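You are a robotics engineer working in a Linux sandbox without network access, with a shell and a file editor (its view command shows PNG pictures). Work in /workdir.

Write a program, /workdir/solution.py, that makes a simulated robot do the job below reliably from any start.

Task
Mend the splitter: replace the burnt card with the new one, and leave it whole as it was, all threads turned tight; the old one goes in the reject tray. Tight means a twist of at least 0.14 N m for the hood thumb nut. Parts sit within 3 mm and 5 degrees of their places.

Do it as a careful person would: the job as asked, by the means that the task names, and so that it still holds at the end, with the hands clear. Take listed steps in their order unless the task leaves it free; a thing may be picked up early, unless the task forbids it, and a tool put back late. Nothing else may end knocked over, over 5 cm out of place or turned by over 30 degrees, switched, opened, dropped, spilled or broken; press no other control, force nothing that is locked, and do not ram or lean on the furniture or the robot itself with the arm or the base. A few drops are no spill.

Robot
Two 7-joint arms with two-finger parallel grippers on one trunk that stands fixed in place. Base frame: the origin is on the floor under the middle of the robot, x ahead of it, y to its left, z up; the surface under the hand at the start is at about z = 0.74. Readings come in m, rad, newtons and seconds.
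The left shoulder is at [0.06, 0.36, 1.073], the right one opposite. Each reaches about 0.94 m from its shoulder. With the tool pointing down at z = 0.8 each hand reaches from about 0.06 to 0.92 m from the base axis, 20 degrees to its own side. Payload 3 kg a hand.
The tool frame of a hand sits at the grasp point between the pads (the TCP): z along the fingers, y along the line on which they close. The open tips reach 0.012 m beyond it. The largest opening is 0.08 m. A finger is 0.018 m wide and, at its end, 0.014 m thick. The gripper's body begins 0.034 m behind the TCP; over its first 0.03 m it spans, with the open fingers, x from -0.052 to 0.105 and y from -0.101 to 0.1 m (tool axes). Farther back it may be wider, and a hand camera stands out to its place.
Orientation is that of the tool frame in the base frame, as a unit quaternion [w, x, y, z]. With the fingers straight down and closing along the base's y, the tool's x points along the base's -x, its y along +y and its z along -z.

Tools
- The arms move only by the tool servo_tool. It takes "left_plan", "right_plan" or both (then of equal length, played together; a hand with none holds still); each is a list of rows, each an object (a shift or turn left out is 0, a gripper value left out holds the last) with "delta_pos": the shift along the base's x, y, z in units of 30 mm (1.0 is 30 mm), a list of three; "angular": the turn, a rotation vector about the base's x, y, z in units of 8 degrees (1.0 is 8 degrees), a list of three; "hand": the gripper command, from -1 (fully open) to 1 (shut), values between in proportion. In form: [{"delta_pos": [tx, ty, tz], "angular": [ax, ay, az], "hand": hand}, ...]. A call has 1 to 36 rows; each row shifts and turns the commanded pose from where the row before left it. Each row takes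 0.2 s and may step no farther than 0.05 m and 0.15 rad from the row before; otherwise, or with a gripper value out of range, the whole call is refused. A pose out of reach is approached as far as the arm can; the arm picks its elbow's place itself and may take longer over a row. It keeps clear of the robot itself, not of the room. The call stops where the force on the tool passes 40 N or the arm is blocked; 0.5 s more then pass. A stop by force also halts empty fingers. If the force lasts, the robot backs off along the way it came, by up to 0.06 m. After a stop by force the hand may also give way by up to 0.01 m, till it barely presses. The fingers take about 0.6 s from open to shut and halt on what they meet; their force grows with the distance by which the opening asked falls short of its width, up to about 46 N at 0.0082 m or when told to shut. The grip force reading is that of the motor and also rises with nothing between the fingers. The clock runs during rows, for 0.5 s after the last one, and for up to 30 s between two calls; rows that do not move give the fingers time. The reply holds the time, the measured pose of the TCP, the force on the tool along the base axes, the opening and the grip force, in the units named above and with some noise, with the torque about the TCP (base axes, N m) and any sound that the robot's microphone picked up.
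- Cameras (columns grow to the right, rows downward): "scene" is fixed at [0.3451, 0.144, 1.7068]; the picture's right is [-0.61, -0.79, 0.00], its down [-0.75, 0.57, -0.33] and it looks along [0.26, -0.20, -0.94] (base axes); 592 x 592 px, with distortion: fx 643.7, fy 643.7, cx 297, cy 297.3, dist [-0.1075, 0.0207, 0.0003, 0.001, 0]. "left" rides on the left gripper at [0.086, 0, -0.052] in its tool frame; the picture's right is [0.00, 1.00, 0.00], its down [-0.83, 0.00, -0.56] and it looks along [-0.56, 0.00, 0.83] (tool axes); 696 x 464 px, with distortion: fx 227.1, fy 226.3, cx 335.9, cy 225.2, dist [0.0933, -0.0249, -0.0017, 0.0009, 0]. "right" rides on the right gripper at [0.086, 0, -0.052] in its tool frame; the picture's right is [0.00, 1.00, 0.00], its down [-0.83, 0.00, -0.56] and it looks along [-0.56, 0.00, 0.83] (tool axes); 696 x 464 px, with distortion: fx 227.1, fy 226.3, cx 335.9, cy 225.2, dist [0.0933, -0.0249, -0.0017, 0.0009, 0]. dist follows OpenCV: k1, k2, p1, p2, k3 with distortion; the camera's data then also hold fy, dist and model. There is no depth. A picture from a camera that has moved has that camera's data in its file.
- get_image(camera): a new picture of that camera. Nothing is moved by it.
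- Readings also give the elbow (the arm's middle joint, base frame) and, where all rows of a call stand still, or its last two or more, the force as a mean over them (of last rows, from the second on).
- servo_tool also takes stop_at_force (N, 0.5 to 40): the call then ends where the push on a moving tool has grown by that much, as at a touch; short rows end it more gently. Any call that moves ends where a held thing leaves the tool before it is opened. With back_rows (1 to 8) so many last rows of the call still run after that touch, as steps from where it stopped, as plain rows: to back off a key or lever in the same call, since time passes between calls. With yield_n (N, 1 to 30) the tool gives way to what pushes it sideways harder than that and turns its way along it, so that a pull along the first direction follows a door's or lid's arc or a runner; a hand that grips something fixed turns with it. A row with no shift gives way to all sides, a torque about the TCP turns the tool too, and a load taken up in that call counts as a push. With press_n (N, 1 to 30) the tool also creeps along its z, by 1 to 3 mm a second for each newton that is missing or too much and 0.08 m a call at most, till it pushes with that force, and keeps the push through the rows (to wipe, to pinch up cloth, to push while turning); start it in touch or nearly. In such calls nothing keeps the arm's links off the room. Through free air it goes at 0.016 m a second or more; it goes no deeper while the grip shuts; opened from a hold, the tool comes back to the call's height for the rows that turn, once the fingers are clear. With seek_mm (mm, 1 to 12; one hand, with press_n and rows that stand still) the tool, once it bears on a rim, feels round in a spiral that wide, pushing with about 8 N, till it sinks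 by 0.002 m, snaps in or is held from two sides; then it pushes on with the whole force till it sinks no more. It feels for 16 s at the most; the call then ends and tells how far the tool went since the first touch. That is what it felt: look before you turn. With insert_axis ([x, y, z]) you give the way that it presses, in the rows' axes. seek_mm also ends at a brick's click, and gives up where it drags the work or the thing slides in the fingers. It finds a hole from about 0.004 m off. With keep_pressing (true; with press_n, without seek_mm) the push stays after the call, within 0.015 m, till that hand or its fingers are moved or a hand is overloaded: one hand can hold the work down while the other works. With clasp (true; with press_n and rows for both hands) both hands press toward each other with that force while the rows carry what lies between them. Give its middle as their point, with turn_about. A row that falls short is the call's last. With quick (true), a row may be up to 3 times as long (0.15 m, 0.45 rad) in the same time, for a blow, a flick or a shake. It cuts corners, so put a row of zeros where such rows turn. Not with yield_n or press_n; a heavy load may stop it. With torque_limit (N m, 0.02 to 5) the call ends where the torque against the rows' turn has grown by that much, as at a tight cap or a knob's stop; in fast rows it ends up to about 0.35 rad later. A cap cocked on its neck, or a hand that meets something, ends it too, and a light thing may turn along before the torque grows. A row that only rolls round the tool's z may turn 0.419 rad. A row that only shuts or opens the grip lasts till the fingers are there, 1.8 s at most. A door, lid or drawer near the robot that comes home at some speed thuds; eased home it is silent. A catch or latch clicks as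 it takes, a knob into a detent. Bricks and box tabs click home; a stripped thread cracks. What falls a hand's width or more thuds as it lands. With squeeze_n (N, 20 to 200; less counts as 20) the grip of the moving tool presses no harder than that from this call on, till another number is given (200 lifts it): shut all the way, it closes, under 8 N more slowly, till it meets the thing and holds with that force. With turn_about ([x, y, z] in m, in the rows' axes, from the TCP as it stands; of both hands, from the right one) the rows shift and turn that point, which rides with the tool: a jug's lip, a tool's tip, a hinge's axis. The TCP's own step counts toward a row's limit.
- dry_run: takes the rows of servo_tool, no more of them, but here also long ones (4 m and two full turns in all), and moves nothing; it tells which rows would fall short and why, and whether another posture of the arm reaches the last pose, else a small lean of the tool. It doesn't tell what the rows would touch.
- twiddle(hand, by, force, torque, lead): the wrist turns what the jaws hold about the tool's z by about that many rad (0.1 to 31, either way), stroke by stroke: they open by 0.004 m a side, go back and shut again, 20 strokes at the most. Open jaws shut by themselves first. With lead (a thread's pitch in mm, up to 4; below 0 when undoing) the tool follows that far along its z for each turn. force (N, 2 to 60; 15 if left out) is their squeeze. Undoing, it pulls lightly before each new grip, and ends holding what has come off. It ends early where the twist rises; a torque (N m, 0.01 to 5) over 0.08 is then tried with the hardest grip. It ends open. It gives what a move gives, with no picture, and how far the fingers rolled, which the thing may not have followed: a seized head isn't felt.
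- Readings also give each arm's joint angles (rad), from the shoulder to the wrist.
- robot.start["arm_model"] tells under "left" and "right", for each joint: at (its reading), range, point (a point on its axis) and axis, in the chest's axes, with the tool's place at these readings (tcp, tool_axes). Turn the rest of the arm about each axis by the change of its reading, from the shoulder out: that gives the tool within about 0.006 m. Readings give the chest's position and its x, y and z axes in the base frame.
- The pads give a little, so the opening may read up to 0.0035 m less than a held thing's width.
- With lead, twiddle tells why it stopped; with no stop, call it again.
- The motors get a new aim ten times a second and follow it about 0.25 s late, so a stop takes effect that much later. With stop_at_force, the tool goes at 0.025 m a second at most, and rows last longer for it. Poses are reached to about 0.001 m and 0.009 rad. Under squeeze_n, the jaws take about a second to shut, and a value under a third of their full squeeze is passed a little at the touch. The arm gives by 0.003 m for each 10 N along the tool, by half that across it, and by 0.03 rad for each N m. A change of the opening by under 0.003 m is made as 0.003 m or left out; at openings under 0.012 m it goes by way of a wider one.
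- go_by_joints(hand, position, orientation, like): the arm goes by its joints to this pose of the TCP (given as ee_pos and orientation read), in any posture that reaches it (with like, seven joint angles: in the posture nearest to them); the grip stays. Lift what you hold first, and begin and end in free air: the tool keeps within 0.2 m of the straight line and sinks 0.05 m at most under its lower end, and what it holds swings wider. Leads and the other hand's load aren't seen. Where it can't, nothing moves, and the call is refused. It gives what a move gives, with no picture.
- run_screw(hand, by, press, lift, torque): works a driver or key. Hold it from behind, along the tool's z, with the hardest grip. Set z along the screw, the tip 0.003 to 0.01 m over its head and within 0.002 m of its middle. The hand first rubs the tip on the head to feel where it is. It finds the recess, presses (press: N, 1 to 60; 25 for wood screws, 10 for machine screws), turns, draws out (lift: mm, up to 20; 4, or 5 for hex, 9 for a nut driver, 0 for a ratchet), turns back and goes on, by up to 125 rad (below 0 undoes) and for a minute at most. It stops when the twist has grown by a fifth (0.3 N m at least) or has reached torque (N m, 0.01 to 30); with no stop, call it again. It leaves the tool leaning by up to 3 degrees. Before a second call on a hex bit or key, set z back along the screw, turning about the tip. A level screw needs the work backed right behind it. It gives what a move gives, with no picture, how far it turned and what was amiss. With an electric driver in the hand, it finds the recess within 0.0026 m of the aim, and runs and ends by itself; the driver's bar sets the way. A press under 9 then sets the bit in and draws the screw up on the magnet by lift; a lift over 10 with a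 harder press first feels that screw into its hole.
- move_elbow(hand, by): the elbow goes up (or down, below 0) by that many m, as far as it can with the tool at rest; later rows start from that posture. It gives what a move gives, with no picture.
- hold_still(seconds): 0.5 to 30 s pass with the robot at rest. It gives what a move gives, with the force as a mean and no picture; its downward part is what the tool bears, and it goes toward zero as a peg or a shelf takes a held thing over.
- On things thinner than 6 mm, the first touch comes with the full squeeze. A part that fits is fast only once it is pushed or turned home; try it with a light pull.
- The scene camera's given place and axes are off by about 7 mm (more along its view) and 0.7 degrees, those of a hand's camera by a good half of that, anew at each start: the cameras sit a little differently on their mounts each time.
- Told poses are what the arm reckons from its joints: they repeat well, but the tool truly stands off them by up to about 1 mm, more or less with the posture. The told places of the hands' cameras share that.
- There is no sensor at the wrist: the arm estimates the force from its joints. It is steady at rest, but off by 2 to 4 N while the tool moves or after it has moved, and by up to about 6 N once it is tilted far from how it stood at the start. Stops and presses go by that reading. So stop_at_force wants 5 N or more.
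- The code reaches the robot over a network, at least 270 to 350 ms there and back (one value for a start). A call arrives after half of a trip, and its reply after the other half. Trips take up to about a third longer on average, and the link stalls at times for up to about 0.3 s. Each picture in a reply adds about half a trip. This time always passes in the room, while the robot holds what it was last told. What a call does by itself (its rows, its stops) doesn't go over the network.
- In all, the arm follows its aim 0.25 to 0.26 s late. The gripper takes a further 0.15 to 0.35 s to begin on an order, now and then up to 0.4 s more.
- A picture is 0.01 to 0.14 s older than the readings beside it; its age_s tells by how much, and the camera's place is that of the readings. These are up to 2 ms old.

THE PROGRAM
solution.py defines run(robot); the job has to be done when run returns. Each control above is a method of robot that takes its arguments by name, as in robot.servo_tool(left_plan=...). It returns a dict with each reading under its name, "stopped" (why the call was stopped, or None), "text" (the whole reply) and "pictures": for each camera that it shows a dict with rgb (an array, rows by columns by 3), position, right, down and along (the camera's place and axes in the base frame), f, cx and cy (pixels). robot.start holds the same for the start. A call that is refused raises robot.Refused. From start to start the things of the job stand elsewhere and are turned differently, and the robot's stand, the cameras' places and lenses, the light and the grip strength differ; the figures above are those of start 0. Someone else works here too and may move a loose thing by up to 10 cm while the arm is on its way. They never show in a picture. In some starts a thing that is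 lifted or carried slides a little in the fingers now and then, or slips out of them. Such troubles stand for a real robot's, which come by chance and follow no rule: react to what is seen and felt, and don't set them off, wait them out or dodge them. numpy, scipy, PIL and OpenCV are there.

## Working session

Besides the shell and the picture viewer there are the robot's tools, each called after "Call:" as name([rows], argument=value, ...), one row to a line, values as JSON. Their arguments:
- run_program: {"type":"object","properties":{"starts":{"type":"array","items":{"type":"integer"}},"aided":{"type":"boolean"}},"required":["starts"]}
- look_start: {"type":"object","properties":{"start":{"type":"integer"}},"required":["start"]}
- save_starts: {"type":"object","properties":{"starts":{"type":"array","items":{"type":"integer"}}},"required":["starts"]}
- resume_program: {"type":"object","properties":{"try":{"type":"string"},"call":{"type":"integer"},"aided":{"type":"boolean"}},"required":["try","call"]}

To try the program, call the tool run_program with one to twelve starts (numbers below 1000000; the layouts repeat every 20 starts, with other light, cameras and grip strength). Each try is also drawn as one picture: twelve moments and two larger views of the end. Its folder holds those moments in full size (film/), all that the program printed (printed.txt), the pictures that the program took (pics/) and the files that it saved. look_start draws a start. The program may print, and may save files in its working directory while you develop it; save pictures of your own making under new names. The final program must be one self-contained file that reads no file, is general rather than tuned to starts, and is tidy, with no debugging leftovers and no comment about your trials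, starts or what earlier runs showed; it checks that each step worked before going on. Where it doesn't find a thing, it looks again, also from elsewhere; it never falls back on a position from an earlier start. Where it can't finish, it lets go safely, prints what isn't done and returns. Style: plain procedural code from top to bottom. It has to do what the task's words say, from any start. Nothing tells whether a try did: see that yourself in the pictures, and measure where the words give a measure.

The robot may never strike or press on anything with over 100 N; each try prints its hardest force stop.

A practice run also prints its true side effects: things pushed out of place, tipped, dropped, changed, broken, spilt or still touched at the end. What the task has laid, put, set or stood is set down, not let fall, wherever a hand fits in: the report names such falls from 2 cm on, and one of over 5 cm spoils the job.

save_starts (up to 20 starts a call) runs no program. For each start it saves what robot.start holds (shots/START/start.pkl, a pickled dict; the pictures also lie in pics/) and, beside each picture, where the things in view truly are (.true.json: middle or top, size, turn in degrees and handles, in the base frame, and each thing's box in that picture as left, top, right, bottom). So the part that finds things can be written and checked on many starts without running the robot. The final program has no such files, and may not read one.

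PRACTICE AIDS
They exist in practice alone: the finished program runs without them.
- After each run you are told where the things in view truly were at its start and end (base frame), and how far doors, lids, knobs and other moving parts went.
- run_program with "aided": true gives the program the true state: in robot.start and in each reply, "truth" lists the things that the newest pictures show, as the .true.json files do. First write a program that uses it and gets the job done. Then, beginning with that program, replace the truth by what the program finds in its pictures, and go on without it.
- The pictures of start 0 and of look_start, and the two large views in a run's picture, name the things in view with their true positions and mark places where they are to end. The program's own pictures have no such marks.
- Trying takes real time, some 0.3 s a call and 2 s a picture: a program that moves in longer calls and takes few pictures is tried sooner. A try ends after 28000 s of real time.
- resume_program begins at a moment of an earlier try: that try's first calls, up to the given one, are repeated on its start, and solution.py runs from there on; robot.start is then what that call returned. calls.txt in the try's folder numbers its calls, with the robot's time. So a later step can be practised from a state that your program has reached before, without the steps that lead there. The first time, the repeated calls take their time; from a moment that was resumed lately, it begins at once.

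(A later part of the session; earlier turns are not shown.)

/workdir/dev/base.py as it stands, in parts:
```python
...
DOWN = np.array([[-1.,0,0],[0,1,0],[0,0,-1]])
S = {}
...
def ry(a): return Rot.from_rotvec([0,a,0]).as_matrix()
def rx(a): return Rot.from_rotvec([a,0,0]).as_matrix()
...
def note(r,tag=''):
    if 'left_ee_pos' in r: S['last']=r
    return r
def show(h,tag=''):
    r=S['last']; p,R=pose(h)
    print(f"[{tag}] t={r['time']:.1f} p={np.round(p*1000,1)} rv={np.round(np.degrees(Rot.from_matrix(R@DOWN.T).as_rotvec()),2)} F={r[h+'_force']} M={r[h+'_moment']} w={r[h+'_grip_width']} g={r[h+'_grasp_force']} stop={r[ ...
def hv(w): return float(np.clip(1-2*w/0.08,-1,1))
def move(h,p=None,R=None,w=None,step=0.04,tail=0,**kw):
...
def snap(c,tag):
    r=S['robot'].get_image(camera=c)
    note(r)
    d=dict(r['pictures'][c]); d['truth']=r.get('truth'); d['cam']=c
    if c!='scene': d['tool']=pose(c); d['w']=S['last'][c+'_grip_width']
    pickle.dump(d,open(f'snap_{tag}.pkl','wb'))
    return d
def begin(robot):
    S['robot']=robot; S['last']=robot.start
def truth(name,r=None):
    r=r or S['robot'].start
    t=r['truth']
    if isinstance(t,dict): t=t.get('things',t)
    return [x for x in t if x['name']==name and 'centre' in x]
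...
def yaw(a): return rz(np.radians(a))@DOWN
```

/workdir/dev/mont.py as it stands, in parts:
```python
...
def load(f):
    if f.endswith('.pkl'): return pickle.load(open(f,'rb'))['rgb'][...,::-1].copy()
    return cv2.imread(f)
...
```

View /workdir/tmp/m.png

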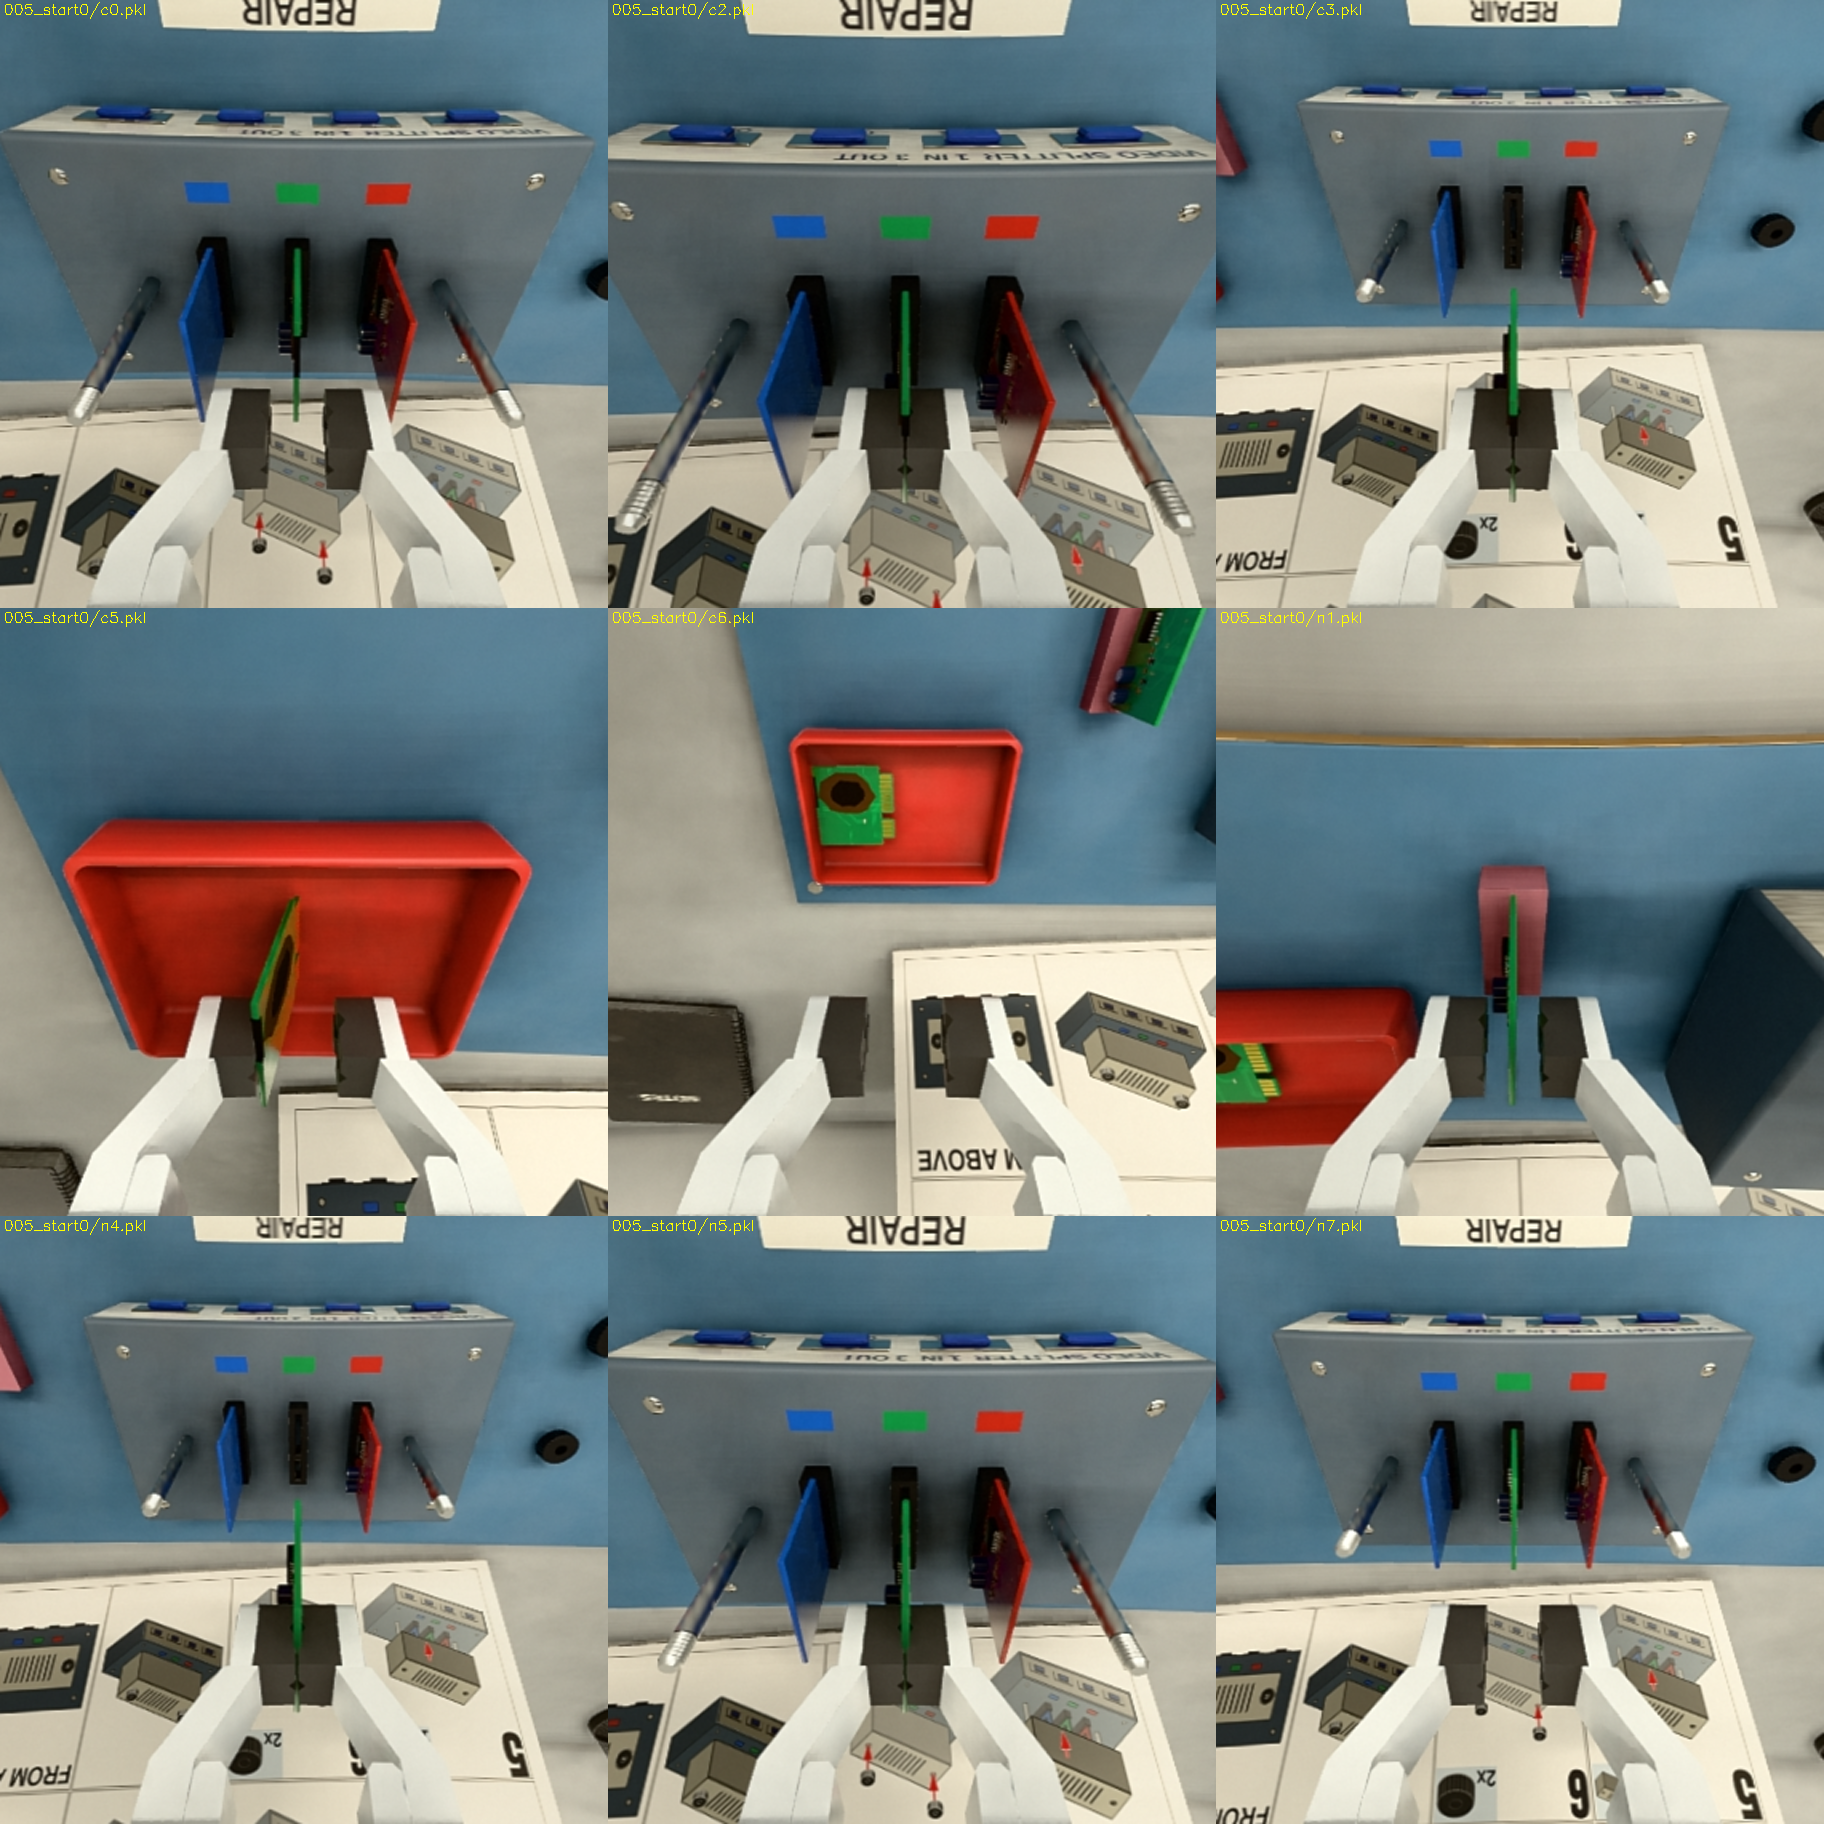

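```bash
cd /workdir; cat > dev/e5.py <<'EOF'
def rows(h,rs,**kw): return note(S['robot'].servo_tool(**{h+'_plan':rs},**kw))
def run(robot):
    begin(robot)
    H=np.array(truth('card hood')[0]['centre'])
    h='left'
    T=np.array([H[0],H[1],0.90])
    move(h,T,DOWN); show(h)
    for i in range(2):
        rows(h,[{}]); show(h,'still')
    for i in range(4):
        rows(h,[{'delta_pos':[0.0003/0.03,0,0]}]); show(h,'+0.3x')
    for i in range(4):
        rows(h,[{'delta_pos':[-0.0003/0.03,0,0]}]); show(h,'-0.3x')
    for i in range(3):
        rows(h,[{'delta_pos':[0,0.0005/0.03,0]}]); show(h,'+0.5y')
    for i in range(3):
        rows(h,[{'delta_pos':[0,-0.0005/0.03,0]}]); show(h,'-0.5y')
    for i in range(3):
        rows(h,[{'delta_pos':[0,0,0.01/0.03]}]); show(h,'+10z')
    for i in range(3):
        rows(h,[{'delta_pos':[0,0,-0.01/0.03]}]); show(h,'-10z')
    print(S['last']['text'])
    a=0.415/np.radians(8)
    rows(h,[{'angular':[0,0,-a]}]*6); show(h,'roll-'); print(S['last'].get("left joints allow a turn about the tool's z of"),S['last']['left_joint angles'])
    rows(h,[{'angular':[0,0,a]}]*11); show(h,'roll+'); print(S['last'].get("left joints allow a turn about the tool's z of"),S['last']['left_joint angles'])
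    rows(h,[{'angular':[0,0,-a]}]*11); show(h,'roll-'); print(S['last'].get("left joints allow a turn about the tool's z of"),S['last']['left_joint angles'])
    rows(h,[{'angular':[0,0,a]}]*6); show(h,'roll+'); print(S['last'].get("left joints allow a turn about the tool's z of"),S['last']['left_joint angles'])
    rows(h,[{'hand':hv(0.03)}]); show(h,'w30')
    rows(h,[{'hand':hv(0.02)}]); show(h,'w20')
    rows(h,[{'hand':hv(0.03)}]); show(h,'w30')
    # views for calibration
    k=0
    for yw,dx,dy,z,tx,ty in [(0,0.02,0,0.95,0,0),(0,0.0,0,0.89,0,0),(-60,0,0,0.9,0,0),(60,0,0,0.9,0,0),(-100,0,0,0.93,0,0),(100,0,0,0.93,0,0),(0,0.04,0,0.9,0,25),(0,0,0.05,0.9,-20,0)]:
        move(h,[H[0]+dx,H[1]+dy,z],rx(np.radians(tx))@ry(np.radians(ty))@yaw(yw),w=0.08); show(h); snap(h,f'v{k}'); k+=1
EOF
cat dev/base.py dev/e5.py > solution.py
```

```text
(no output)
```

Call:
run_program(starts=[12,3], aided=true)

```text
start 12: the program ran to its end; ended at 72 s after 46 calls; force stops 0; side effects: none; picture: runs/006_start12/film.png
truly, at the start (base frame, m): card hood middle [0.715, 0.07, 0.821], turned -90.0 degrees; card middle [0.68, -0.093, 0.777], turned -90.0 degrees; hood thumb nut middle [0.715, 0.126, 0.852], turned -90.0 degrees; hood thumb nut middle [0.715, 0.014, 0.852], turned -90.0 degrees; reject tray top [0.755, -0.185, 0.755], turned -90.0 degrees; reject tray middle [0.755, -0.185, 0.762], turned -90.0 degrees; splitter chassis middle [0.713, 0.07, 0.802], turned -90.0 degrees; repair board middle [0.725, 0.07, 0.751], turned -90.0 degrees
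truly, at the end (base frame, m): card hood middle [0.715, 0.07, 0.821], turned -90.0 degrees; card middle [0.68, -0.093, 0.777], turned -90.0 degrees; hood thumb nut middle [0.715, 0.126, 0.852], turned -90.0 degrees; hood thumb nut middle [0.715, 0.014, 0.852], turned -90.0 degrees; reject tray top [0.755, -0.185, 0.755], turned -90.0 degrees; splitter chassis middle [0.713, 0.07, 0.802], turned -90.0 degrees; repair board middle [0.725, 0.07, 0.751], turned -90.0 degrees; splitter leaflet middle [0.964, 0.085, 0.873], turned -88.0 degrees; reject tray middle [0.755, -0.185, 0.762], turned -90.0 degrees
, 0.1, -0.14]
right_grip_width: 0.0799
right_grasp_force: 0.0
right_joint angles: [0.134, -0.244, 0.122, 2.429, 0.037, 0.955, 0.23]
right_elbow: [0.0621, -0.3501, 1.399]
left joints allow a turn about the tool's z of: [4.538, -1.745]
chest position: [-0.0001, 0.0001, 1.073]
chest axes: [[1.0, 0.0, 0.0001], [0.0, 1.0, 0.0], [-0.0001, 0.0, 1.0]]
[roll-] t=28.9 p=[715.   70.2 900.2] rv=[   0.15    0.15 -142.8 ] F=[-0.6, -1.3, -0.3] M=[-0.12, -0.15, 0.01] w=0.0799 g=0.1 stop=None
[1.92, -4.363] [-0.01, 0.792, 0.562, 1.464, -0.468, 1.021, -1.827]
[roll+] t=33.2 p=[715.7  72.3 899.7] rv=[  0.28   0.14 118.98] F=[-0.9, -0.7, 2.3] M=[-0.08, -0.03, -0.03] w=0.0799 g=0.1 stop=None
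[6.283, 0.0] [1.1, 0.998, -0.983, 1.431, 0.86, 1.178, 2.072]
[roll-] t=37.0 p=[715.3  69.9 899.8] rv=[   0.15   -0.   -142.7 ] F=[-2.4, -1.3, 0.1] M=[0.0, -0.36, 0.02] w=0.0799 g=0.1 stop=None
[1.571, -4.538] [0.637, 0.726, -0.281, 1.477, 0.223, 0.97, -2.194]
[roll+] t=39.1 p=[715.5  69.6 900.4] rv=[-0.11 -0.23  0.57] F=[-0.7, -0.2, 0.3] M=[-0.19, -0.12, 0.03] w=0.0799 g=0.1 stop=None
[4.189, -2.094] [0.937, 0.841, -0.696, 1.459, 0.583, 1.052, 0.126]
[w30] t=41.0 p=[715.6  69.8 900.2] rv=[-0.11 -0.11  0.23] F=[-0.5, 0.1, 0.0] M=[-0.27, -0.09, 0.14] w=0.03 g=0.1 stop=None
[w20] t=42.4 p=[715.6  69.8 900.2] rv=[-0.11 -0.23  0.23] F=[-0.4, 0.1, 0.0] M=[-0.27, -0.1, 0.15] w=0.0199 g=0.1 stop=None
[w30] t=44.0 p=[715.6  69.8 900.2] rv=[-0.11 -0.23  0.23] F=[-0.4, 0.2, 0.0] M=[-0.29, -0.08, 0.16] w=0.03 g=0.1 stop=None
[] t=45.7 p=[734.2  70.7 949.9] rv=[ 0.    0.11 -0.23] F=[-1.6, 0.6, 0.6] M=[-0.29, -0.19, -0.05] w=0.0799 g=0.0 stop=None
[] t=47.5 p=[716.1  69.9 889.9] rv=[ 0.    0.   -0.23] F=[-0.4, -0.5, 1.0] M=[-0.05, 0.01, 0.08] w=0.0799 g=0.1 stop=None
[] t=50.5 p=[715.1  69.4 900.7] rv=[  0.36   0.24 -60.  ] F=[-1.9, -1.1, -0.5] M=[-0.03, -0.22, -0.07] w=0.0799 g=0.2 stop=None
[] t=54.9 p=[714.3  69.1 900.4] rv=[ 0.12 -0.12 60.41] F=[-2.2, 0.0, -0.1] M=[-0.13, -0.16, 0.06] w=0.0799 g=0.2 stop=None
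[] t=60.4 p=[714.8  70.2 930.8] rv=[  -0.     -0.26 -100.39] F=[-0.2, 0.3, 0.7] M=[-0.23, 0.08, 0.01] w=0.0799 g=0.0 stop=None
[] t=66.7 p=[714.   67.8 930.7] rv=[  0.    -0.26 100.3 ] F=[-0.1, 0.2, -0.3] M=[-0.11, -0.05, -0.22] w=0.0799 g=0.0 stop=None
[] t=68.5 p=[715.   68.3 929.4] rv=[-0.52  1.16 96.  ] F=[-0.7, 0.0, 1.6] M=[-0.12, 0.06, 0.07] w=0.0799 g=0.2 stop=None
[] t=70.9 p=[716.2  69.6 929.5] rv=[-0.26  1.03 96.  ] F=[-0.3, -0.1, 1.2] M=[-0.04, -0.08, -0.02] w=0.0799 g=0.1 stop=None

start 3: the program ran to its end; ended at 70 s after 46 calls; force stops 0; side effects: none; picture: runs/006_start3/film.png
truly, at the start (base frame, m): card hood middle [0.615, 0.12, 0.821], turned -90.0 degrees; card middle [0.58, -0.043, 0.777], turned -90.0 degrees; hood thumb nut middle [0.615, 0.176, 0.852], turned -90.0 degrees; hood thumb nut middle [0.615, 0.064, 0.852], turned -90.0 degrees; reject tray top [0.655, -0.135, 0.755], turned -90.0 degrees; splitter chassis middle [0.613, 0.12, 0.802], turned -90.0 degrees; reject tray middle [0.655, -0.135, 0.762], turned -90.0 degrees; repair board middle [0.625, 0.12, 0.751], turned -90.0 degrees
truly, at the end (base frame, m): card hood middle [0.615, 0.12, 0.821], turned -90.0 degrees; card middle [0.58, -0.043, 0.777], turned -90.0 degrees; hood thumb nut middle [0.615, 0.176, 0.852], turned -90.0 degrees; hood thumb nut middle [0.615, 0.064, 0.852], turned -90.0 degrees; reject tray top [0.655, -0.135, 0.755], turned -90.0 degrees; splitter chassis middle [0.613, 0.12, 0.802], turned -90.0 degrees; repair board middle [0.625, 0.12, 0.751], turned -90.0 degrees; splitter leaflet middle [0.867, 0.101, 0.873], turned -96.0 degrees; reject tray middle [0.655, -0.135, 0.762], turned -90.0 degrees
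oment: [-0.14, 0.04, 0.05]
right_grip_width: 0.0799
right_grasp_force: 0.0
right_joint angles: [0.206, -0.293, 0.145, 2.262, 0.045, 1.168, 0.328]
right_elbow: [0.0451, -0.3511, 1.3991]
left joints allow a turn about the tool's z of: [4.712, -1.745]
chest position: [-0.0002, 0.0, 1.0729]
chest axes: [[1.0, 0.0, 0.0001], [0.0, 1.0, 0.0], [-0.0001, 0.0, 1.0]]
[roll-] t=28.4 p=[615.4 119.9 900.1] rv=[   0.15   -0.   -142.91] F=[1.2, -0.8, 1.3] M=[0.06, 0.07, -0.01] w=0.0799 g=0.0 stop=None
[2.094, -4.189] [-0.166, 0.468, 0.602, 1.998, -0.372, 0.782, -1.84]
[roll+] t=32.0 p=[615.6 120.9 900.6] rv=[ -0.14   0.28 119.33] F=[1.1, 0.1, -0.4] M=[-0.04, 0.11, 0.05] w=0.0799 g=0.0 stop=None
[6.283, -0.175] [1.258, 0.609, -0.916, 1.976, 0.639, 0.871, 2.077]
[roll-] t=35.0 p=[615.4 119.6 899.6] rv=[   0.3     0.15 -143.17] F=[-0.6, 0.6, 0.6] M=[-0.09, -0.27, 0.12] w=0.0799 g=0.0 stop=None
[2.094, -4.712] [0.555, 0.394, -0.152, 2.009, 0.082, 0.742, -2.143]
[roll+] t=37.1 p=[614.9 120.4 900. ] rv=[ 0.   -0.11  0.8 ] F=[2.3, 0.3, 0.7] M=[0.02, 0.11, 0.05] w=0.0799 g=0.2 stop=None
[4.712, -2.269] [0.929, 0.45, -0.545, 2.002, 0.328, 0.771, 0.204]
[w30] t=39.0 p=[615.2 120.  899.7] rv=[ 0.   -0.11  0.23] F=[2.0, 1.1, 0.7] M=[-0.06, 0.08, -0.06] w=0.0303 g=0.1 stop=None
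[w20] t=40.6 p=[615.2 120.  899.7] rv=[ 0.   -0.11  0.23] F=[2.1, 1.0, 0.7] M=[-0.05, 0.09, -0.06] w=0.0204 g=0.0 stop=None
[w30] t=42.1 p=[615.2 120.  899.7] rv=[ 0.   -0.11  0.23] F=[2.1, 1.2, 0.6] M=[-0.07, 0.09, -0.07] w=0.0303 g=0.2 stop=None
[] t=43.4 p=[635.3 120.4 950.2] rv=[ 0.    0.23 -0.34] F=[0.9, 0.8, -1.5] M=[-0.09, 0.04, -0.09] w=0.0799 g=0.1 stop=None
[] t=45.3 p=[615.2 119.8 889.7] rv=[ 0.   -0.23  0.23] F=[1.2, 1.0, 1.1] M=[-0.02, -0.07, -0.11] w=0.0799 g=0.1 stop=None
[] t=48.4 p=[614.9 119.6 900.4] rv=[  0.12   0.24 -60.41] F=[1.5, -0.5, -0.8] M=[0.23, 0.08, 0.07] w=0.0799 g=0.2 stop=None
[] t=53.0 p=[614.9 119.7 900.4] rv=[ 0.12  0.   60.57] F=[-0.6, -1.0, 0.0] M=[0.22, -0.06, 0.07] w=0.0799 g=0.1 stop=None
[] t=58.6 p=[614.8 119.4 930. ] rv=[   0.39    0.13 -100.3 ] F=[1.5, 0.3, -1.2] M=[-0.03, 0.14, 0.04] w=0.0799 g=0.0 stop=None
[] t=64.8 p=[615.1 118.6 929.4] rv=[  0.13  -0.26 100.3 ] F=[0.7, 0.1, 0.6] M=[-0.06, 0.0, -0.09] w=0.0799 g=0.0 stop=None
[] t=67.1 p=[620.7 120.1 925. ] rv=[ 0.13  3.79 86.97] F=[0.3, -0.6, 0.1] M=[-0.09, -0.05, 0.04] w=0.0799 g=0.1 stop=None
[] t=69.5 p=[620.5 120.6 925.3] rv=[ 0.13  3.79 86.97] F=[-0.2, 0.0, 0.8] M=[-0.1, 0.05, 0.01] w=0.0799 g=0.0 stop=None
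```

```bash
cd /workdir; cat runs/006*/printed.txt | cut -c1-160
```

```text
[] t=2.5 p=[714.5  69.6 900.1] rv=[0.23 0.11 0.11] F=[-2.4, -0.9, 1.0] M=[-0.07, -0.2, -0.03] w=0.0799 g=0.0 stop=None
[still] t=3.7 p=[715.   70.  900.2] rv=[0.11 0.   0.11] F=[-1.8, -1.5, 0.9] M=[-0.16, -0.19, 0.14] w=0.0799 g=0.1 stop=None
[still] t=4.8 p=[715.   70.  900.2] rv=[0.11 0.   0.11] F=[-1.4, -1.5, 0.9] M=[-0.17, -0.15, 0.14] w=0.0799 g=0.1 stop=None
[+0.3x] t=5.9 p=[715.   70.  900.2] rv=[0.11 0.   0.11] F=[-1.6, -1.5, 0.9] M=[-0.16, -0.15, 0.14] w=0.0799 g=0.1 stop=None
[+0.3x] t=6.9 p=[715.9  70.3 900.2] rv=[0.11 0.   0.11] F=[-2.0, -1.0, 1.8] M=[-0.01, -0.14, 0.07] w=0.0799 g=0.1 stop=None
[+0.3x] t=8.0 p=[715.8  70.2 900.4] rv=[0.11 0.   0.11] F=[-2.0, -1.1, 1.8] M=[0.01, -0.15, 0.08] w=0.0799 g=0.1 stop=None
[+0.3x] t=9.2 p=[715.8  70.2 900.3] rv=[0.11 0.   0.11] F=[-2.1, -1.0, 1.7] M=[-0.02, -0.15, 0.07] w=0.0799 g=0.1 stop=None
[-0.3x] t=10.2 p=[715.8  70.2 900.3] rv=[0.11 0.   0.11] F=[-2.0, -1.0, 1.8] M=[0.01, -0.14, 0.05] w=0.0799 g=0.0 stop=None
[-0.3x] t=11.3 p=[715.8  70.2 900.3] rv=[0.11 0.   0.11] F=[-2.1, -1.0, 2.0] M=[0.01, -0.16, 0.06] w=0.0799 g=0.0 stop=None
[-0.3x] t=12.4 p=[715.8  70.3 900.3] rv=[0.11 0.   0.11] F=[-2.0, -1.0, 1.8] M=[-0.01, -0.14, 0.05] w=0.0799 g=0.0 stop=None
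[-0.3x] t=13.5 p=[714.9  70.  900.4] rv=[0.11 0.   0.11] F=[-2.7, 1.0, 1.8] M=[-0.33, -0.25, 0.05] w=0.0799 g=0.1 stop=None
[+0.5y] t=14.6 p=[714.9  70.  900.3] rv=[0.11 0.   0.11] F=[-2.7, 0.9, 1.8] M=[-0.34, -0.25, 0.07] w=0.0799 g=0.1 stop=None
[+0.5y] t=15.7 p=[714.9  71.2 900.3] rv=[0.11 0.   0.11] F=[-2.6, 0.6, 0.9] M=[-0.29, -0.13, -0.02] w=0.0799 g=0.1 stop=None
[+0.5y] t=16.9 p=[714.9  71.1 900.3] rv=[0.11 0.   0.11] F=[-2.5, 0.6, 0.9] M=[-0.3, -0.1, -0.05] w=0.0799 g=0.1 stop=None
[-0.5y] t=17.9 p=[714.9  71.1 900.3] rv=[0.11 0.   0.11] F=[-2.6, 0.6, 0.9] M=[-0.31, -0.11, -0.04] w=0.0799 g=0.1 stop=None
[-0.5y] t=19.0 p=[714.9  71.1 900.3] rv=[0.11 0.   0.11] F=[-2.5, 0.7, 0.9] M=[-0.31, -0.12, -0.03] w=0.0799 g=0.1 stop=None
[-0.5y] t=20.1 p=[715.1  70.  900.6] rv=[0.11 0.   0.11] F=[-2.4, 0.9, 0.9] M=[-0.28, -0.11, 0.0] w=0.0799 g=0.0 stop=None
[+10z] t=21.3 p=[714.8  70.  910. ] rv=[0.11 0.   0.11] F=[-2.5, 0.0, 0.2] M=[-0.1, -0.29, 0.07] w=0.0799 g=0.1 stop=None
[+10z] t=22.4 p=[714.8  70.2 919.9] rv=[0.11 0.   0.11] F=[-1.0, 0.9, -0.1] M=[-0.33, -0.15, 0.05] w=0.0799 g=0.0 stop=None
[+10z] t=23.4 p=[715.3  70.2 929.8] rv=[0.11 0.   0.11] F=[-0.3, -0.4, 0.1] M=[-0.14, -0.02, -0.08] w=0.0799 g=0.1 stop=None
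[-10z] t=24.5 p=[715.2  69.6 920.6] rv=[0.11 0.   0.11] F=[-1.9, -0.6, 2.4] M=[-0.11, -0.21, 0.1] w=0.0799 g=0.1 stop=None
[-10z] t=25.6 p=[715.2  69.6 910.7] rv=[0.11 0.   0.11] F=[-0.8, -1.5, 2.1] M=[-0.05, -0.01, 0.16] w=0.0799 g=0.1 stop=None
[-10z] t=26.7 p=[715.2  70.7 900.6] rv=[0.11 0.   0.11] F=[-1.7, -0.2, 2.2] M=[-0.09, -0.01, 0.04] w=0.0799 g=0.1 stop=None
time: 26.7
left_ee_pos: [0.7152, 0.0707, 0.9006]
left_orientation: [0.0, -0.001, 1.0, 0.001]
left_force: [-1.7, -0.2, 2.2]
left_moment: [-0.09, -0.01, 0.04]
left_grip_width: 0.0799
left_grasp_force: 0.1
left_joint angles: [0.3, 0.707, 0.147, 1.482, -0.119, 0.962, 0.482]
left_elbow: [0.3119, 0.2691, 1.26]
right_ee_pos: [0.4981, -0.2438, 1.0379]
right_orientation: [0.0, -0.001, 1.0, 0.0]
right_force: [-0.3, 0.3, 0.2]
right_moment: [0.11, 0.1, -0.14]
right_grip_width: 0.0799
right_grasp_force: 0.0
right_joint angles: [0.134, -0.244, 0.122, 2.429, 0.037, 0.955, 0.23]
right_elbow: [0.0621, -0.3501, 1.399]
left joints allow a turn about the tool's z of: [4.538, -1.745]
chest position: [-0.0001, 0.0001, 1.073]
chest axes: [[1.0, 0.0, 0.0001], [0.0, 1.0, 0.0], [-0.0001, 0.0, 1.0]]
[roll-] t=28.9 p=[715.   70.2 900.2] rv=[   0.15    0.15 -142.8 ] F=[-0.6, -1.3, -0.3] M=[-0.12, -0.15, 0.01] w=0.0799 g=0.1 stop=None
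[1.92, -4.363] [-0.01, 0.792, 0.562, 1.464, -0.468, 1.021, -1.827]
[roll+] t=33.2 p=[715.7  72.3 899.7] rv=[  0.28   0.14 118.98] F=[-0.9, -0.7, 2.3] M=[-0.08, -0.03, -0.03] w=0.0799 g=0.1 stop=None
[6.283, 0.0] [1.1, 0.998, -0.983, 1.431, 0.86, 1.178, 2.072]
[roll-] t=37.0 p=[715.3  69.9 899.8] rv=[   0.15   -0.   -142.7 ] F=[-2.4, -1.3, 0.1] M=[0.0, -0.36, 0.02] w=0.0799 g=0.1 stop=None
[1.571, -4.538] [0.637, 0.726, -0.281, 1.477, 0.223, 0.97, -2.194]
[roll+] t=39.1 p=[715.5  69.6 900.4] rv=[-0.11 -0.23  0.57] F=[-0.7, -0.2, 0.3] M=[-0.19, -0.12, 0.03] w=0.0799 g=0.1 stop=None
[4.189, -2.094] [0.937, 0.841, -0.696, 1.459, 0.583, 1.052, 0.126]
[w30] t=41.0 p=[715.6  69.8 900.2] rv=[-0.11 -0.11  0.23] F=[-0.5, 0.1, 0.0] M=[-0.27, -0.09, 0.14] w=0.03 g=0.1 stop=None
[w20] t=42.4 p=[715.6  69.8 900.2] rv=[-0.11 -0.23  0.23] F=[-0.4, 0.1, 0.0] M=[-0.27, -0.1, 0.15] w=0.0199 g=0.1 stop=None
[w30] t=44.0 p=[715.6  69.8 900.2] rv=[-0.11 -0.23  0.23] F=[-0.4, 0.2, 0.0] M=[-0.29, -0.08, 0.16] w=0.03 g=0.1 stop=None
[] t=45.7 p=[734.2  70.7 949.9] rv=[ 0.    0.11 -0.23] F=[-1.6, 0.6, 0.6] M=[-0.29, -0.19, -0.05] w=0.0799 g=0.0 stop=None
[] t=47.5 p=[716.1  69.9 889.9] rv=[ 0.    0.   -0.23] F=[-0.4, -0.5, 1.0] M=[-0.05, 0.01, 0.08] w=0.0799 g=0.1 stop=None
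[] t=50.5 p=[715.1  69.4 900.7] rv=[  0.36   0.24 -60.  ] F=[-1.9, -1.1, -0.5] M=[-0.03, -0.22, -0.07] w=0.0799 g=0.2 stop=None
[] t=54.9 p=[714.3  69.1 900.4] rv=[ 0.12 -0.12 60.41] F=[-2.2, 0.0, -0.1] M=[-0.13, -0.16, 0.06] w=0.0799 g=0.2 stop=None
[] t=60.4 p=[714.8  70.2 930.8] rv=[  -0.     -0.26 -100.39] F=[-0.2, 0.3, 0.7] M=[-0.23, 0.08, 0.01] w=0.0799 g=0.0 stop=None
[] t=66.7 p=[714.   67.8 930.7] rv=[  0.    -0.26 100.3 ] F=[-0.1, 0.2, -0.3] M=[-0.11, -0.05, -0.22] w=0.0799 g=0.0 stop=None
[] t=68.5 p=[715.   68.3 929.4] rv=[-0.52  1.16 96.  ] F=[-0.7, 0.0, 1.6] M=[-0.12, 0.06, 0.07] w=0.0799 g=0.2 stop=None
[] t=70.9 p=[716.2  69.6 929.5] rv=[-0.26  1.03 96.  ] F=[-0.3, -0.1, 1.2] M=[-0.04, -0.08, -0.02] w=0.0799 g=0.1 stop=None
[] t=2.3 p=[614.8 119.8 900.8] rv=[0.11 0.   0.11] F=[0.6, 0.7, -0.4] M=[-0.08, -0.08, 0.08] w=0.0799 g=0.0 stop=None
[still] t=3.4 p=[615.  119.6 900. ] rv=[ 0.   -0.11  0.11] F=[0.6, 0.4, -0.4] M=[-0.08, -0.02, 0.06] w=0.0799 g=0.0 stop=None
[still] t=4.5 p=[615.  119.6 900. ] rv=[ 0.   -0.11  0.11] F=[0.7, 0.3, -0.4] M=[-0.07, -0.01, 0.05] w=0.0799 g=0.1 stop=None
[+0.3x] t=5.6 p=[616.1 119.8 899.9] rv=[ 0.   -0.11  0.11] F=[0.0, 0.9, -0.4] M=[-0.12, -0.12, 0.05] w=0.0799 g=0.0 stop=None
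[+0.3x] t=6.7 p=[616.1 119.7 900. ] rv=[ 0.   -0.11  0.11] F=[0.0, 0.9, -0.6] M=[-0.13, -0.12, 0.04] w=0.0799 g=0.0 stop=None
[+0.3x] t=7.8 p=[616.1 119.7 900. ] rv=[ 0.   -0.11  0.11] F=[0.1, 0.8, -0.4] M=[-0.11, -0.12, 0.04] w=0.0799 g=0.0 stop=None
[+0.3x] t=8.8 p=[616.1 119.7 900. ] rv=[ 0.   -0.11  0.11] F=[0.0, 0.8, -0.6] M=[-0.11, -0.13, 0.04] w=0.0799 g=0.1 stop=None
[-0.3x] t=9.9 p=[616.1 119.7 900. ] rv=[ 0.   -0.11  0.11] F=[-0.1, 0.9, -0.5] M=[-0.12, -0.12, 0.05] w=0.0799 g=0.2 stop=None
[-0.3x] t=11.0 p=[616.1 119.7 900. ] rv=[ 0.   -0.11  0.11] F=[0.0, 0.9, -0.6] M=[-0.13, -0.12, 0.04] w=0.0799 g=0.1 stop=None
[-0.3x] t=12.1 p=[616.1 119.7 900. ] rv=[ 0.   -0.11  0.11] F=[-0.1, 0.8, -0.4] M=[-0.12, -0.13, 0.04] w=0.0799 g=0.1 stop=None
[-0.3x] t=13.2 p=[615.3 119.7 899.8] rv=[ 0.   -0.11  0.11] F=[0.4, 1.1, -0.9] M=[-0.07, -0.03, -0.01] w=0.0799 g=0.1 stop=None
[+0.5y] t=14.4 p=[615.1 120.8 900. ] rv=[ 0.   -0.11  0.11] F=[0.2, 0.4, -1.0] M=[0.03, -0.12, -0.05] w=0.0799 g=0.1 stop=None
[+0.5y] t=15.5 p=[615.  120.8 900. ] rv=[ 0.   -0.11  0.11] F=[0.2, 0.4, -0.9] M=[0.03, -0.12, -0.05] w=0.0799 g=0.0 stop=None
[+0.5y] t=16.6 p=[615.2 121.9 899.9] rv=[ 0.   -0.11  0.11] F=[-0.2, -0.3, -0.5] M=[0.11, -0.12, -0.08] w=0.0799 g=0.1 stop=None
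[-0.5y] t=17.6 p=[615.1 120.8 899.8] rv=[ 0.   -0.11  0.11] F=[-0.4, -0.2, -0.6] M=[0.05, -0.14, -0.11] w=0.0799 g=0.1 stop=None
[-0.5y] t=18.7 p=[615.1 120.8 899.8] rv=[ 0.   -0.11  0.11] F=[-0.3, -0.2, -0.5] M=[0.06, -0.13, -0.11] w=0.0799 g=0.0 stop=None
[-0.5y] t=19.8 p=[615.2 119.7 900.1] rv=[ 0.   -0.11  0.11] F=[0.1, -0.1, -0.2] M=[-0.06, -0.09, -0.08] w=0.0799 g=0.0 stop=None
[+10z] t=20.9 p=[614.9 120.  909.2] rv=[0.   0.   0.11] F=[0.3, 0.3, -0.1] M=[-0.08, -0.1, 0.01] w=0.0799 g=0.1 stop=None
[+10z] t=21.9 p=[615.2 119.9 920.2] rv=[ 0.   -0.11  0.11] F=[2.1, -0.5, -0.5] M=[0.07, 0.11, 0.04] w=0.0799 g=0.1 stop=None
[+10z] t=23.1 p=[615.6 120.  929.7] rv=[ 0.   -0.11  0.11] F=[0.1, -0.8, -0.5] M=[0.04, -0.14, 0.08] w=0.0799 g=0.0 stop=None
[-10z] t=24.2 p=[615.5 119.8 919.8] rv=[ 0.   -0.11  0.11] F=[0.7, 0.2, 0.1] M=[-0.12, 0.09, 0.0] w=0.0799 g=0.0 stop=None
[-10z] t=25.2 p=[615.3 119.8 909.8] rv=[ 0.   -0.11  0.11] F=[1.6, 0.4, 0.1] M=[-0.03, 0.19, -0.12] w=0.0799 g=0.1 stop=None
[-10z] t=26.3 p=[615.7 120.1 900.2] rv=[ 0.   -0.11  0.11] F=[1.5, 0.6, 0.0] M=[-0.15, 0.13, -0.01] w=0.0799 g=0.1 stop=None
time: 26.3
left_ee_pos: [0.6157, 0.1201, 0.9002]
left_orientation: [0.001, -0.001, 1.0, 0.0]
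left_force: [1.5, 0.6, 0.0]
left_moment: [-0.15, 0.13, -0.01]
left_grip_width: 0.0799
left_grasp_force: 0.1
left_joint angles: [0.215, 0.398, 0.201, 2.007, -0.115, 0.745, 0.487]
left_elbow: [0.2489, 0.3021, 1.3328]
right_ee_pos: [0.4924, -0.1949, 1.1181]
right_orientation: [0.001, 0.0, 1.0, 0.0]
right_force: [0.3, 1.1, 0.1]
right_moment: [-0.14, 0.04, 0.05]
right_grip_width: 0.0799
right_grasp_force: 0.0
right_joint angles: [0.206, -0.293, 0.145, 2.262, 0.045, 1.168, 0.328]
right_elbow: [0.0451, -0.3511, 1.3991]
left joints allow a turn about the tool's z of: [4.712, -1.745]
chest position: [-0.0002, 0.0, 1.0729]
chest axes: [[1.0, 0.0, 0.0001], [0.0, 1.0, 0.0], [-0.0001, 0.0, 1.0]]
[roll-] t=28.4 p=[615.4 119.9 900.1] rv=[   0.15   -0.   -142.91] F=[1.2, -0.8, 1.3] M=[0.06, 0.07, -0.01] w=0.0799 g=0.0 stop=None
[2.094, -4.189] [-0.166, 0.468, 0.602, 1.998, -0.372, 0.782, -1.84]
[roll+] t=32.0 p=[615.6 120.9 900.6] rv=[ -0.14   0.28 119.33] F=[1.1, 0.1, -0.4] M=[-0.04, 0.11, 0.05] w=0.0799 g=0.0 stop=None
[6.283, -0.175] [1.258, 0.609, -0.916, 1.976, 0.639, 0.871, 2.077]
[roll-] t=35.0 p=[615.4 119.6 899.6] rv=[   0.3     0.15 -143.17] F=[-0.6, 0.6, 0.6] M=[-0.09, -0.27, 0.12] w=0.0799 g=0.0 stop=None
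[2.094, -4.712] [0.555, 0.394, -0.152, 2.009, 0.082, 0.742, -2.143]
[roll+] t=37.1 p=[614.9 120.4 900. ] rv=[ 0.   -0.11  0.8 ] F=[2.3, 0.3, 0.7] M=[0.02, 0.11, 0.05] w=0.0799 g=0.2 stop=None
[4.712, -2.269] [0.929, 0.45, -0.545, 2.002, 0.328, 0.771, 0.204]
[w30] t=39.0 p=[615.2 120.  899.7] rv=[ 0.   -0.11  0.23] F=[2.0, 1.1, 0.7] M=[-0.06, 0.08, -0.06] w=0.0303 g=0.1 stop=None
[w20] t=40.6 p=[615.2 120.  899.7] rv=[ 0.   -0.11  0.23] F=[2.1, 1.0, 0.7] M=[-0.05, 0.09, -0.06] w=0.0204 g=0.0 stop=None
[w30] t=42.1 p=[615.2 120.  899.7] rv=[ 0.   -0.11  0.23] F=[2.1, 1.2, 0.6] M=[-0.07, 0.09, -0.07] w=0.0303 g=0.2 stop=None
[] t=43.4 p=[635.3 120.4 950.2] rv=[ 0.    0.23 -0.34] F=[0.9, 0.8, -1.5] M=[-0.09, 0.04, -0.09] w=0.0799 g=0.1 stop=None
[] t=45.3 p=[615.2 119.8 889.7] rv=[ 0.   -0.23  0.23] F=[1.2, 1.0, 1.1] M=[-0.02, -0.07, -0.11] w=0.0799 g=0.1 stop=None
[] t=48.4 p=[614.9 119.6 900.4] rv=[  0.12   0.24 -60.41] F=[1.5, -0.5, -0.8] M=[0.23, 0.08, 0.07] w=0.0799 g=0.2 stop=None
[] t=53.0 p=[614.9 119.7 900.4] rv=[ 0.12  0.   60.57] F=[-0.6, -1.0, 0.0] M=[0.22, -0.06, 0.07] w=0.0799 g=0.1 stop=None
[] t=58.6 p=[614.8 119.4 930. ] rv=[   0.39    0.13 -100.3 ] F=[1.5, 0.3, -1.2] M=[-0.03, 0.14, 0.04] w=0.0799 g=0.0 stop=None
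[] t=64.8 p=[615.1 118.6 929.4] rv=[  0.13  -0.26 100.3 ] F=[0.7, 0.1, 0.6] M=[-0.06, 0.0, -0.09] w=0.0799 g=0.0 stop=None
[] t=67.1 p=[620.7 120.1 925. ] rv=[ 0.13  3.79 86.97] F=[0.3, -0.6, 0.1] M=[-0.09, -0.05, 0.04] w=0.0799 g=0.1 stop=None
[] t=69.5 p=[620.5 120.6 925.3] rv=[ 0.13  3.79 86.97] F=[-0.2, 0.0, 0.8] M=[-0.1, 0.05, 0.01] w=0.0799 g=0.0 stop=None
```

```bash
cd /workdir; cat > dev/geo.py <<'EOF'
import pickle, numpy as np, cv2
from scipy.spatial.transform import Rotation as Rot
def L(f): return pickle.load(open(f,'rb'))
def axes(c): return np.array([c['right'],c['down'],c['along']]).T
def proj(c,P,corr=None):
    R=axes(c); t=np.array(c['position'])
    if corr is not None:
        t=t+R@corr[:3]; R=R@Rot.from_rotvec(corr[3:]).as_matrix()
    q=(np.asarray(P)-t)@R
    x=q[...,0]/q[...,2]; y=q[...,1]/q[...,2]
    k1,k2,p1,p2,k3=c['dist']; r=x*x+y*y; g=1+r*(k1+r*(k2+r*k3))
    return np.stack([c['f']*(x*g+2*p1*x*y+p2*(r+2*x*x))+c['cx'], c['fy']*(y*g+p1*(r+2*y*y)+2*p2*x*y)+c['cy']],-1)
def rect(c,o,u,v,nu,nv,res,corr=None):
    a=(np.arange(nu)-(nu-1)/2)*res; b=(np.arange(nv)-(nv-1)/2)*res
    P=np.array(o)+a[None,:,None]*np.array(u)+b[:,None,None]*np.array(v)
    uv=proj(c,P,corr).astype(np.float32)
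    return cv2.remap(c['rgb'],uv[...,0],uv[...,1],cv2.INTER_CUBIC)
def grid(im,res,step=0.01):
    im=np.ascontiguousarray(im); h,w=im.shape[:2]; o=im.copy()
    for k in range(-40,41):
        x=int(round((w-1)/2+k*step/res)); y=int(round((h-1)/2+k*step/res))
        col=(255,0,255) if k%5==0 else (255,255,0)
        cv2.line(o,(x,0),(x,h),col,1); cv2.line(o,(0,y),(w,y),col,1)
    return cv2.addWeighted(im,0.7,o,0.3,0)
def save(f,im): cv2.imwrite(f,np.ascontiguousarray(im[...,::-1]))
EOF
python3 -c "
import sys; sys.path.insert(0,'dev')
from geo import *
c=L('runs/006_start3/snap_v0.pkl')
print(c['position'],c['right'],c['down'],c['along'],c['tool'],c['f'],c['cx'],c['cy'],c['dist'])
p,R=c['tool']; print(R.T@(c['position']-p), R.T@axes(c))
c2=L('runs/006_start12/snap_v0.pkl');p,R=c2['tool']; print(R.T@(c2['position']-p), R.T@axes(c2),c2['f'],c2['cx'],c2['cy'],c2['dist'])
a=grid(rect(c,[0.615,0.12,0.795],[0,-1,0],[-1,0,0],1000,700,0.0002),0.0002)
b=grid(rect(c,[0.615,0.12,0.847],[0,-1,0],[-1,0,0],800,700,0.0002),0.0002)
c=L('runs/004_start0/snap_open1.pkl')
d=grid(rect(c,[0.615,0.07,0.795],[0,-1,0],[-1,0,0],1000,700,0.0002),0.0002)
c=L('runs/004_start0/snap_nonuts.pkl')
e=grid(rect(c,[0.615,0.07,0.847],[0,-1,0],[-1,0,0],800,700,0.0002),0.0002)
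save('tmp/a.png',np.vstack([np.hstack([a,b]),np.hstack([d,e])]))
"
```

```text
[0.5497 0.1201 1.0015] [ 4.e-03  1.e+00 -4.e-04] [ 0.8289 -0.0031  0.5594] [ 0.5594 -0.0027 -0.829 ] (array([0.6353, 0.1204, 0.9502]), array([[-9.9997400e-01,  5.9999220e-03, -3.9999480e-03],
       [ 5.9999220e-03,  9.9998200e-01,  1.1999844e-05],
       [ 3.9999480e-03, -1.1999844e-05, -9.9999200e-01]])) 227.1 335.9 225.2 [ 0.0933 -0.0249 -0.0017  0.0009  0.    ]
[ 0.08580117 -0.0008142  -0.0509572 ] [[ 1.99842602e-03 -8.26659478e-01 -5.62717612e-01]
 [ 1.00000600e+00  1.86667843e-03  6.66352837e-04]
 [ 3.95996852e-04 -5.62711119e-01  8.26755765e-01]]
[ 8.61039395e-02 -4.42078790e-05 -5.16278961e-02] [[-3.02976985e-04 -8.26780927e-01 -5.62465184e-01]
 [ 1.00000921e+00  6.09361853e-04 -1.45346963e-03]
 [ 1.49539702e-03 -5.62454681e-01  8.26876735e-01]] 227.1 335.9 225.2 [ 0.0933 -0.0249 -0.0017  0.0009  0.    ]
```

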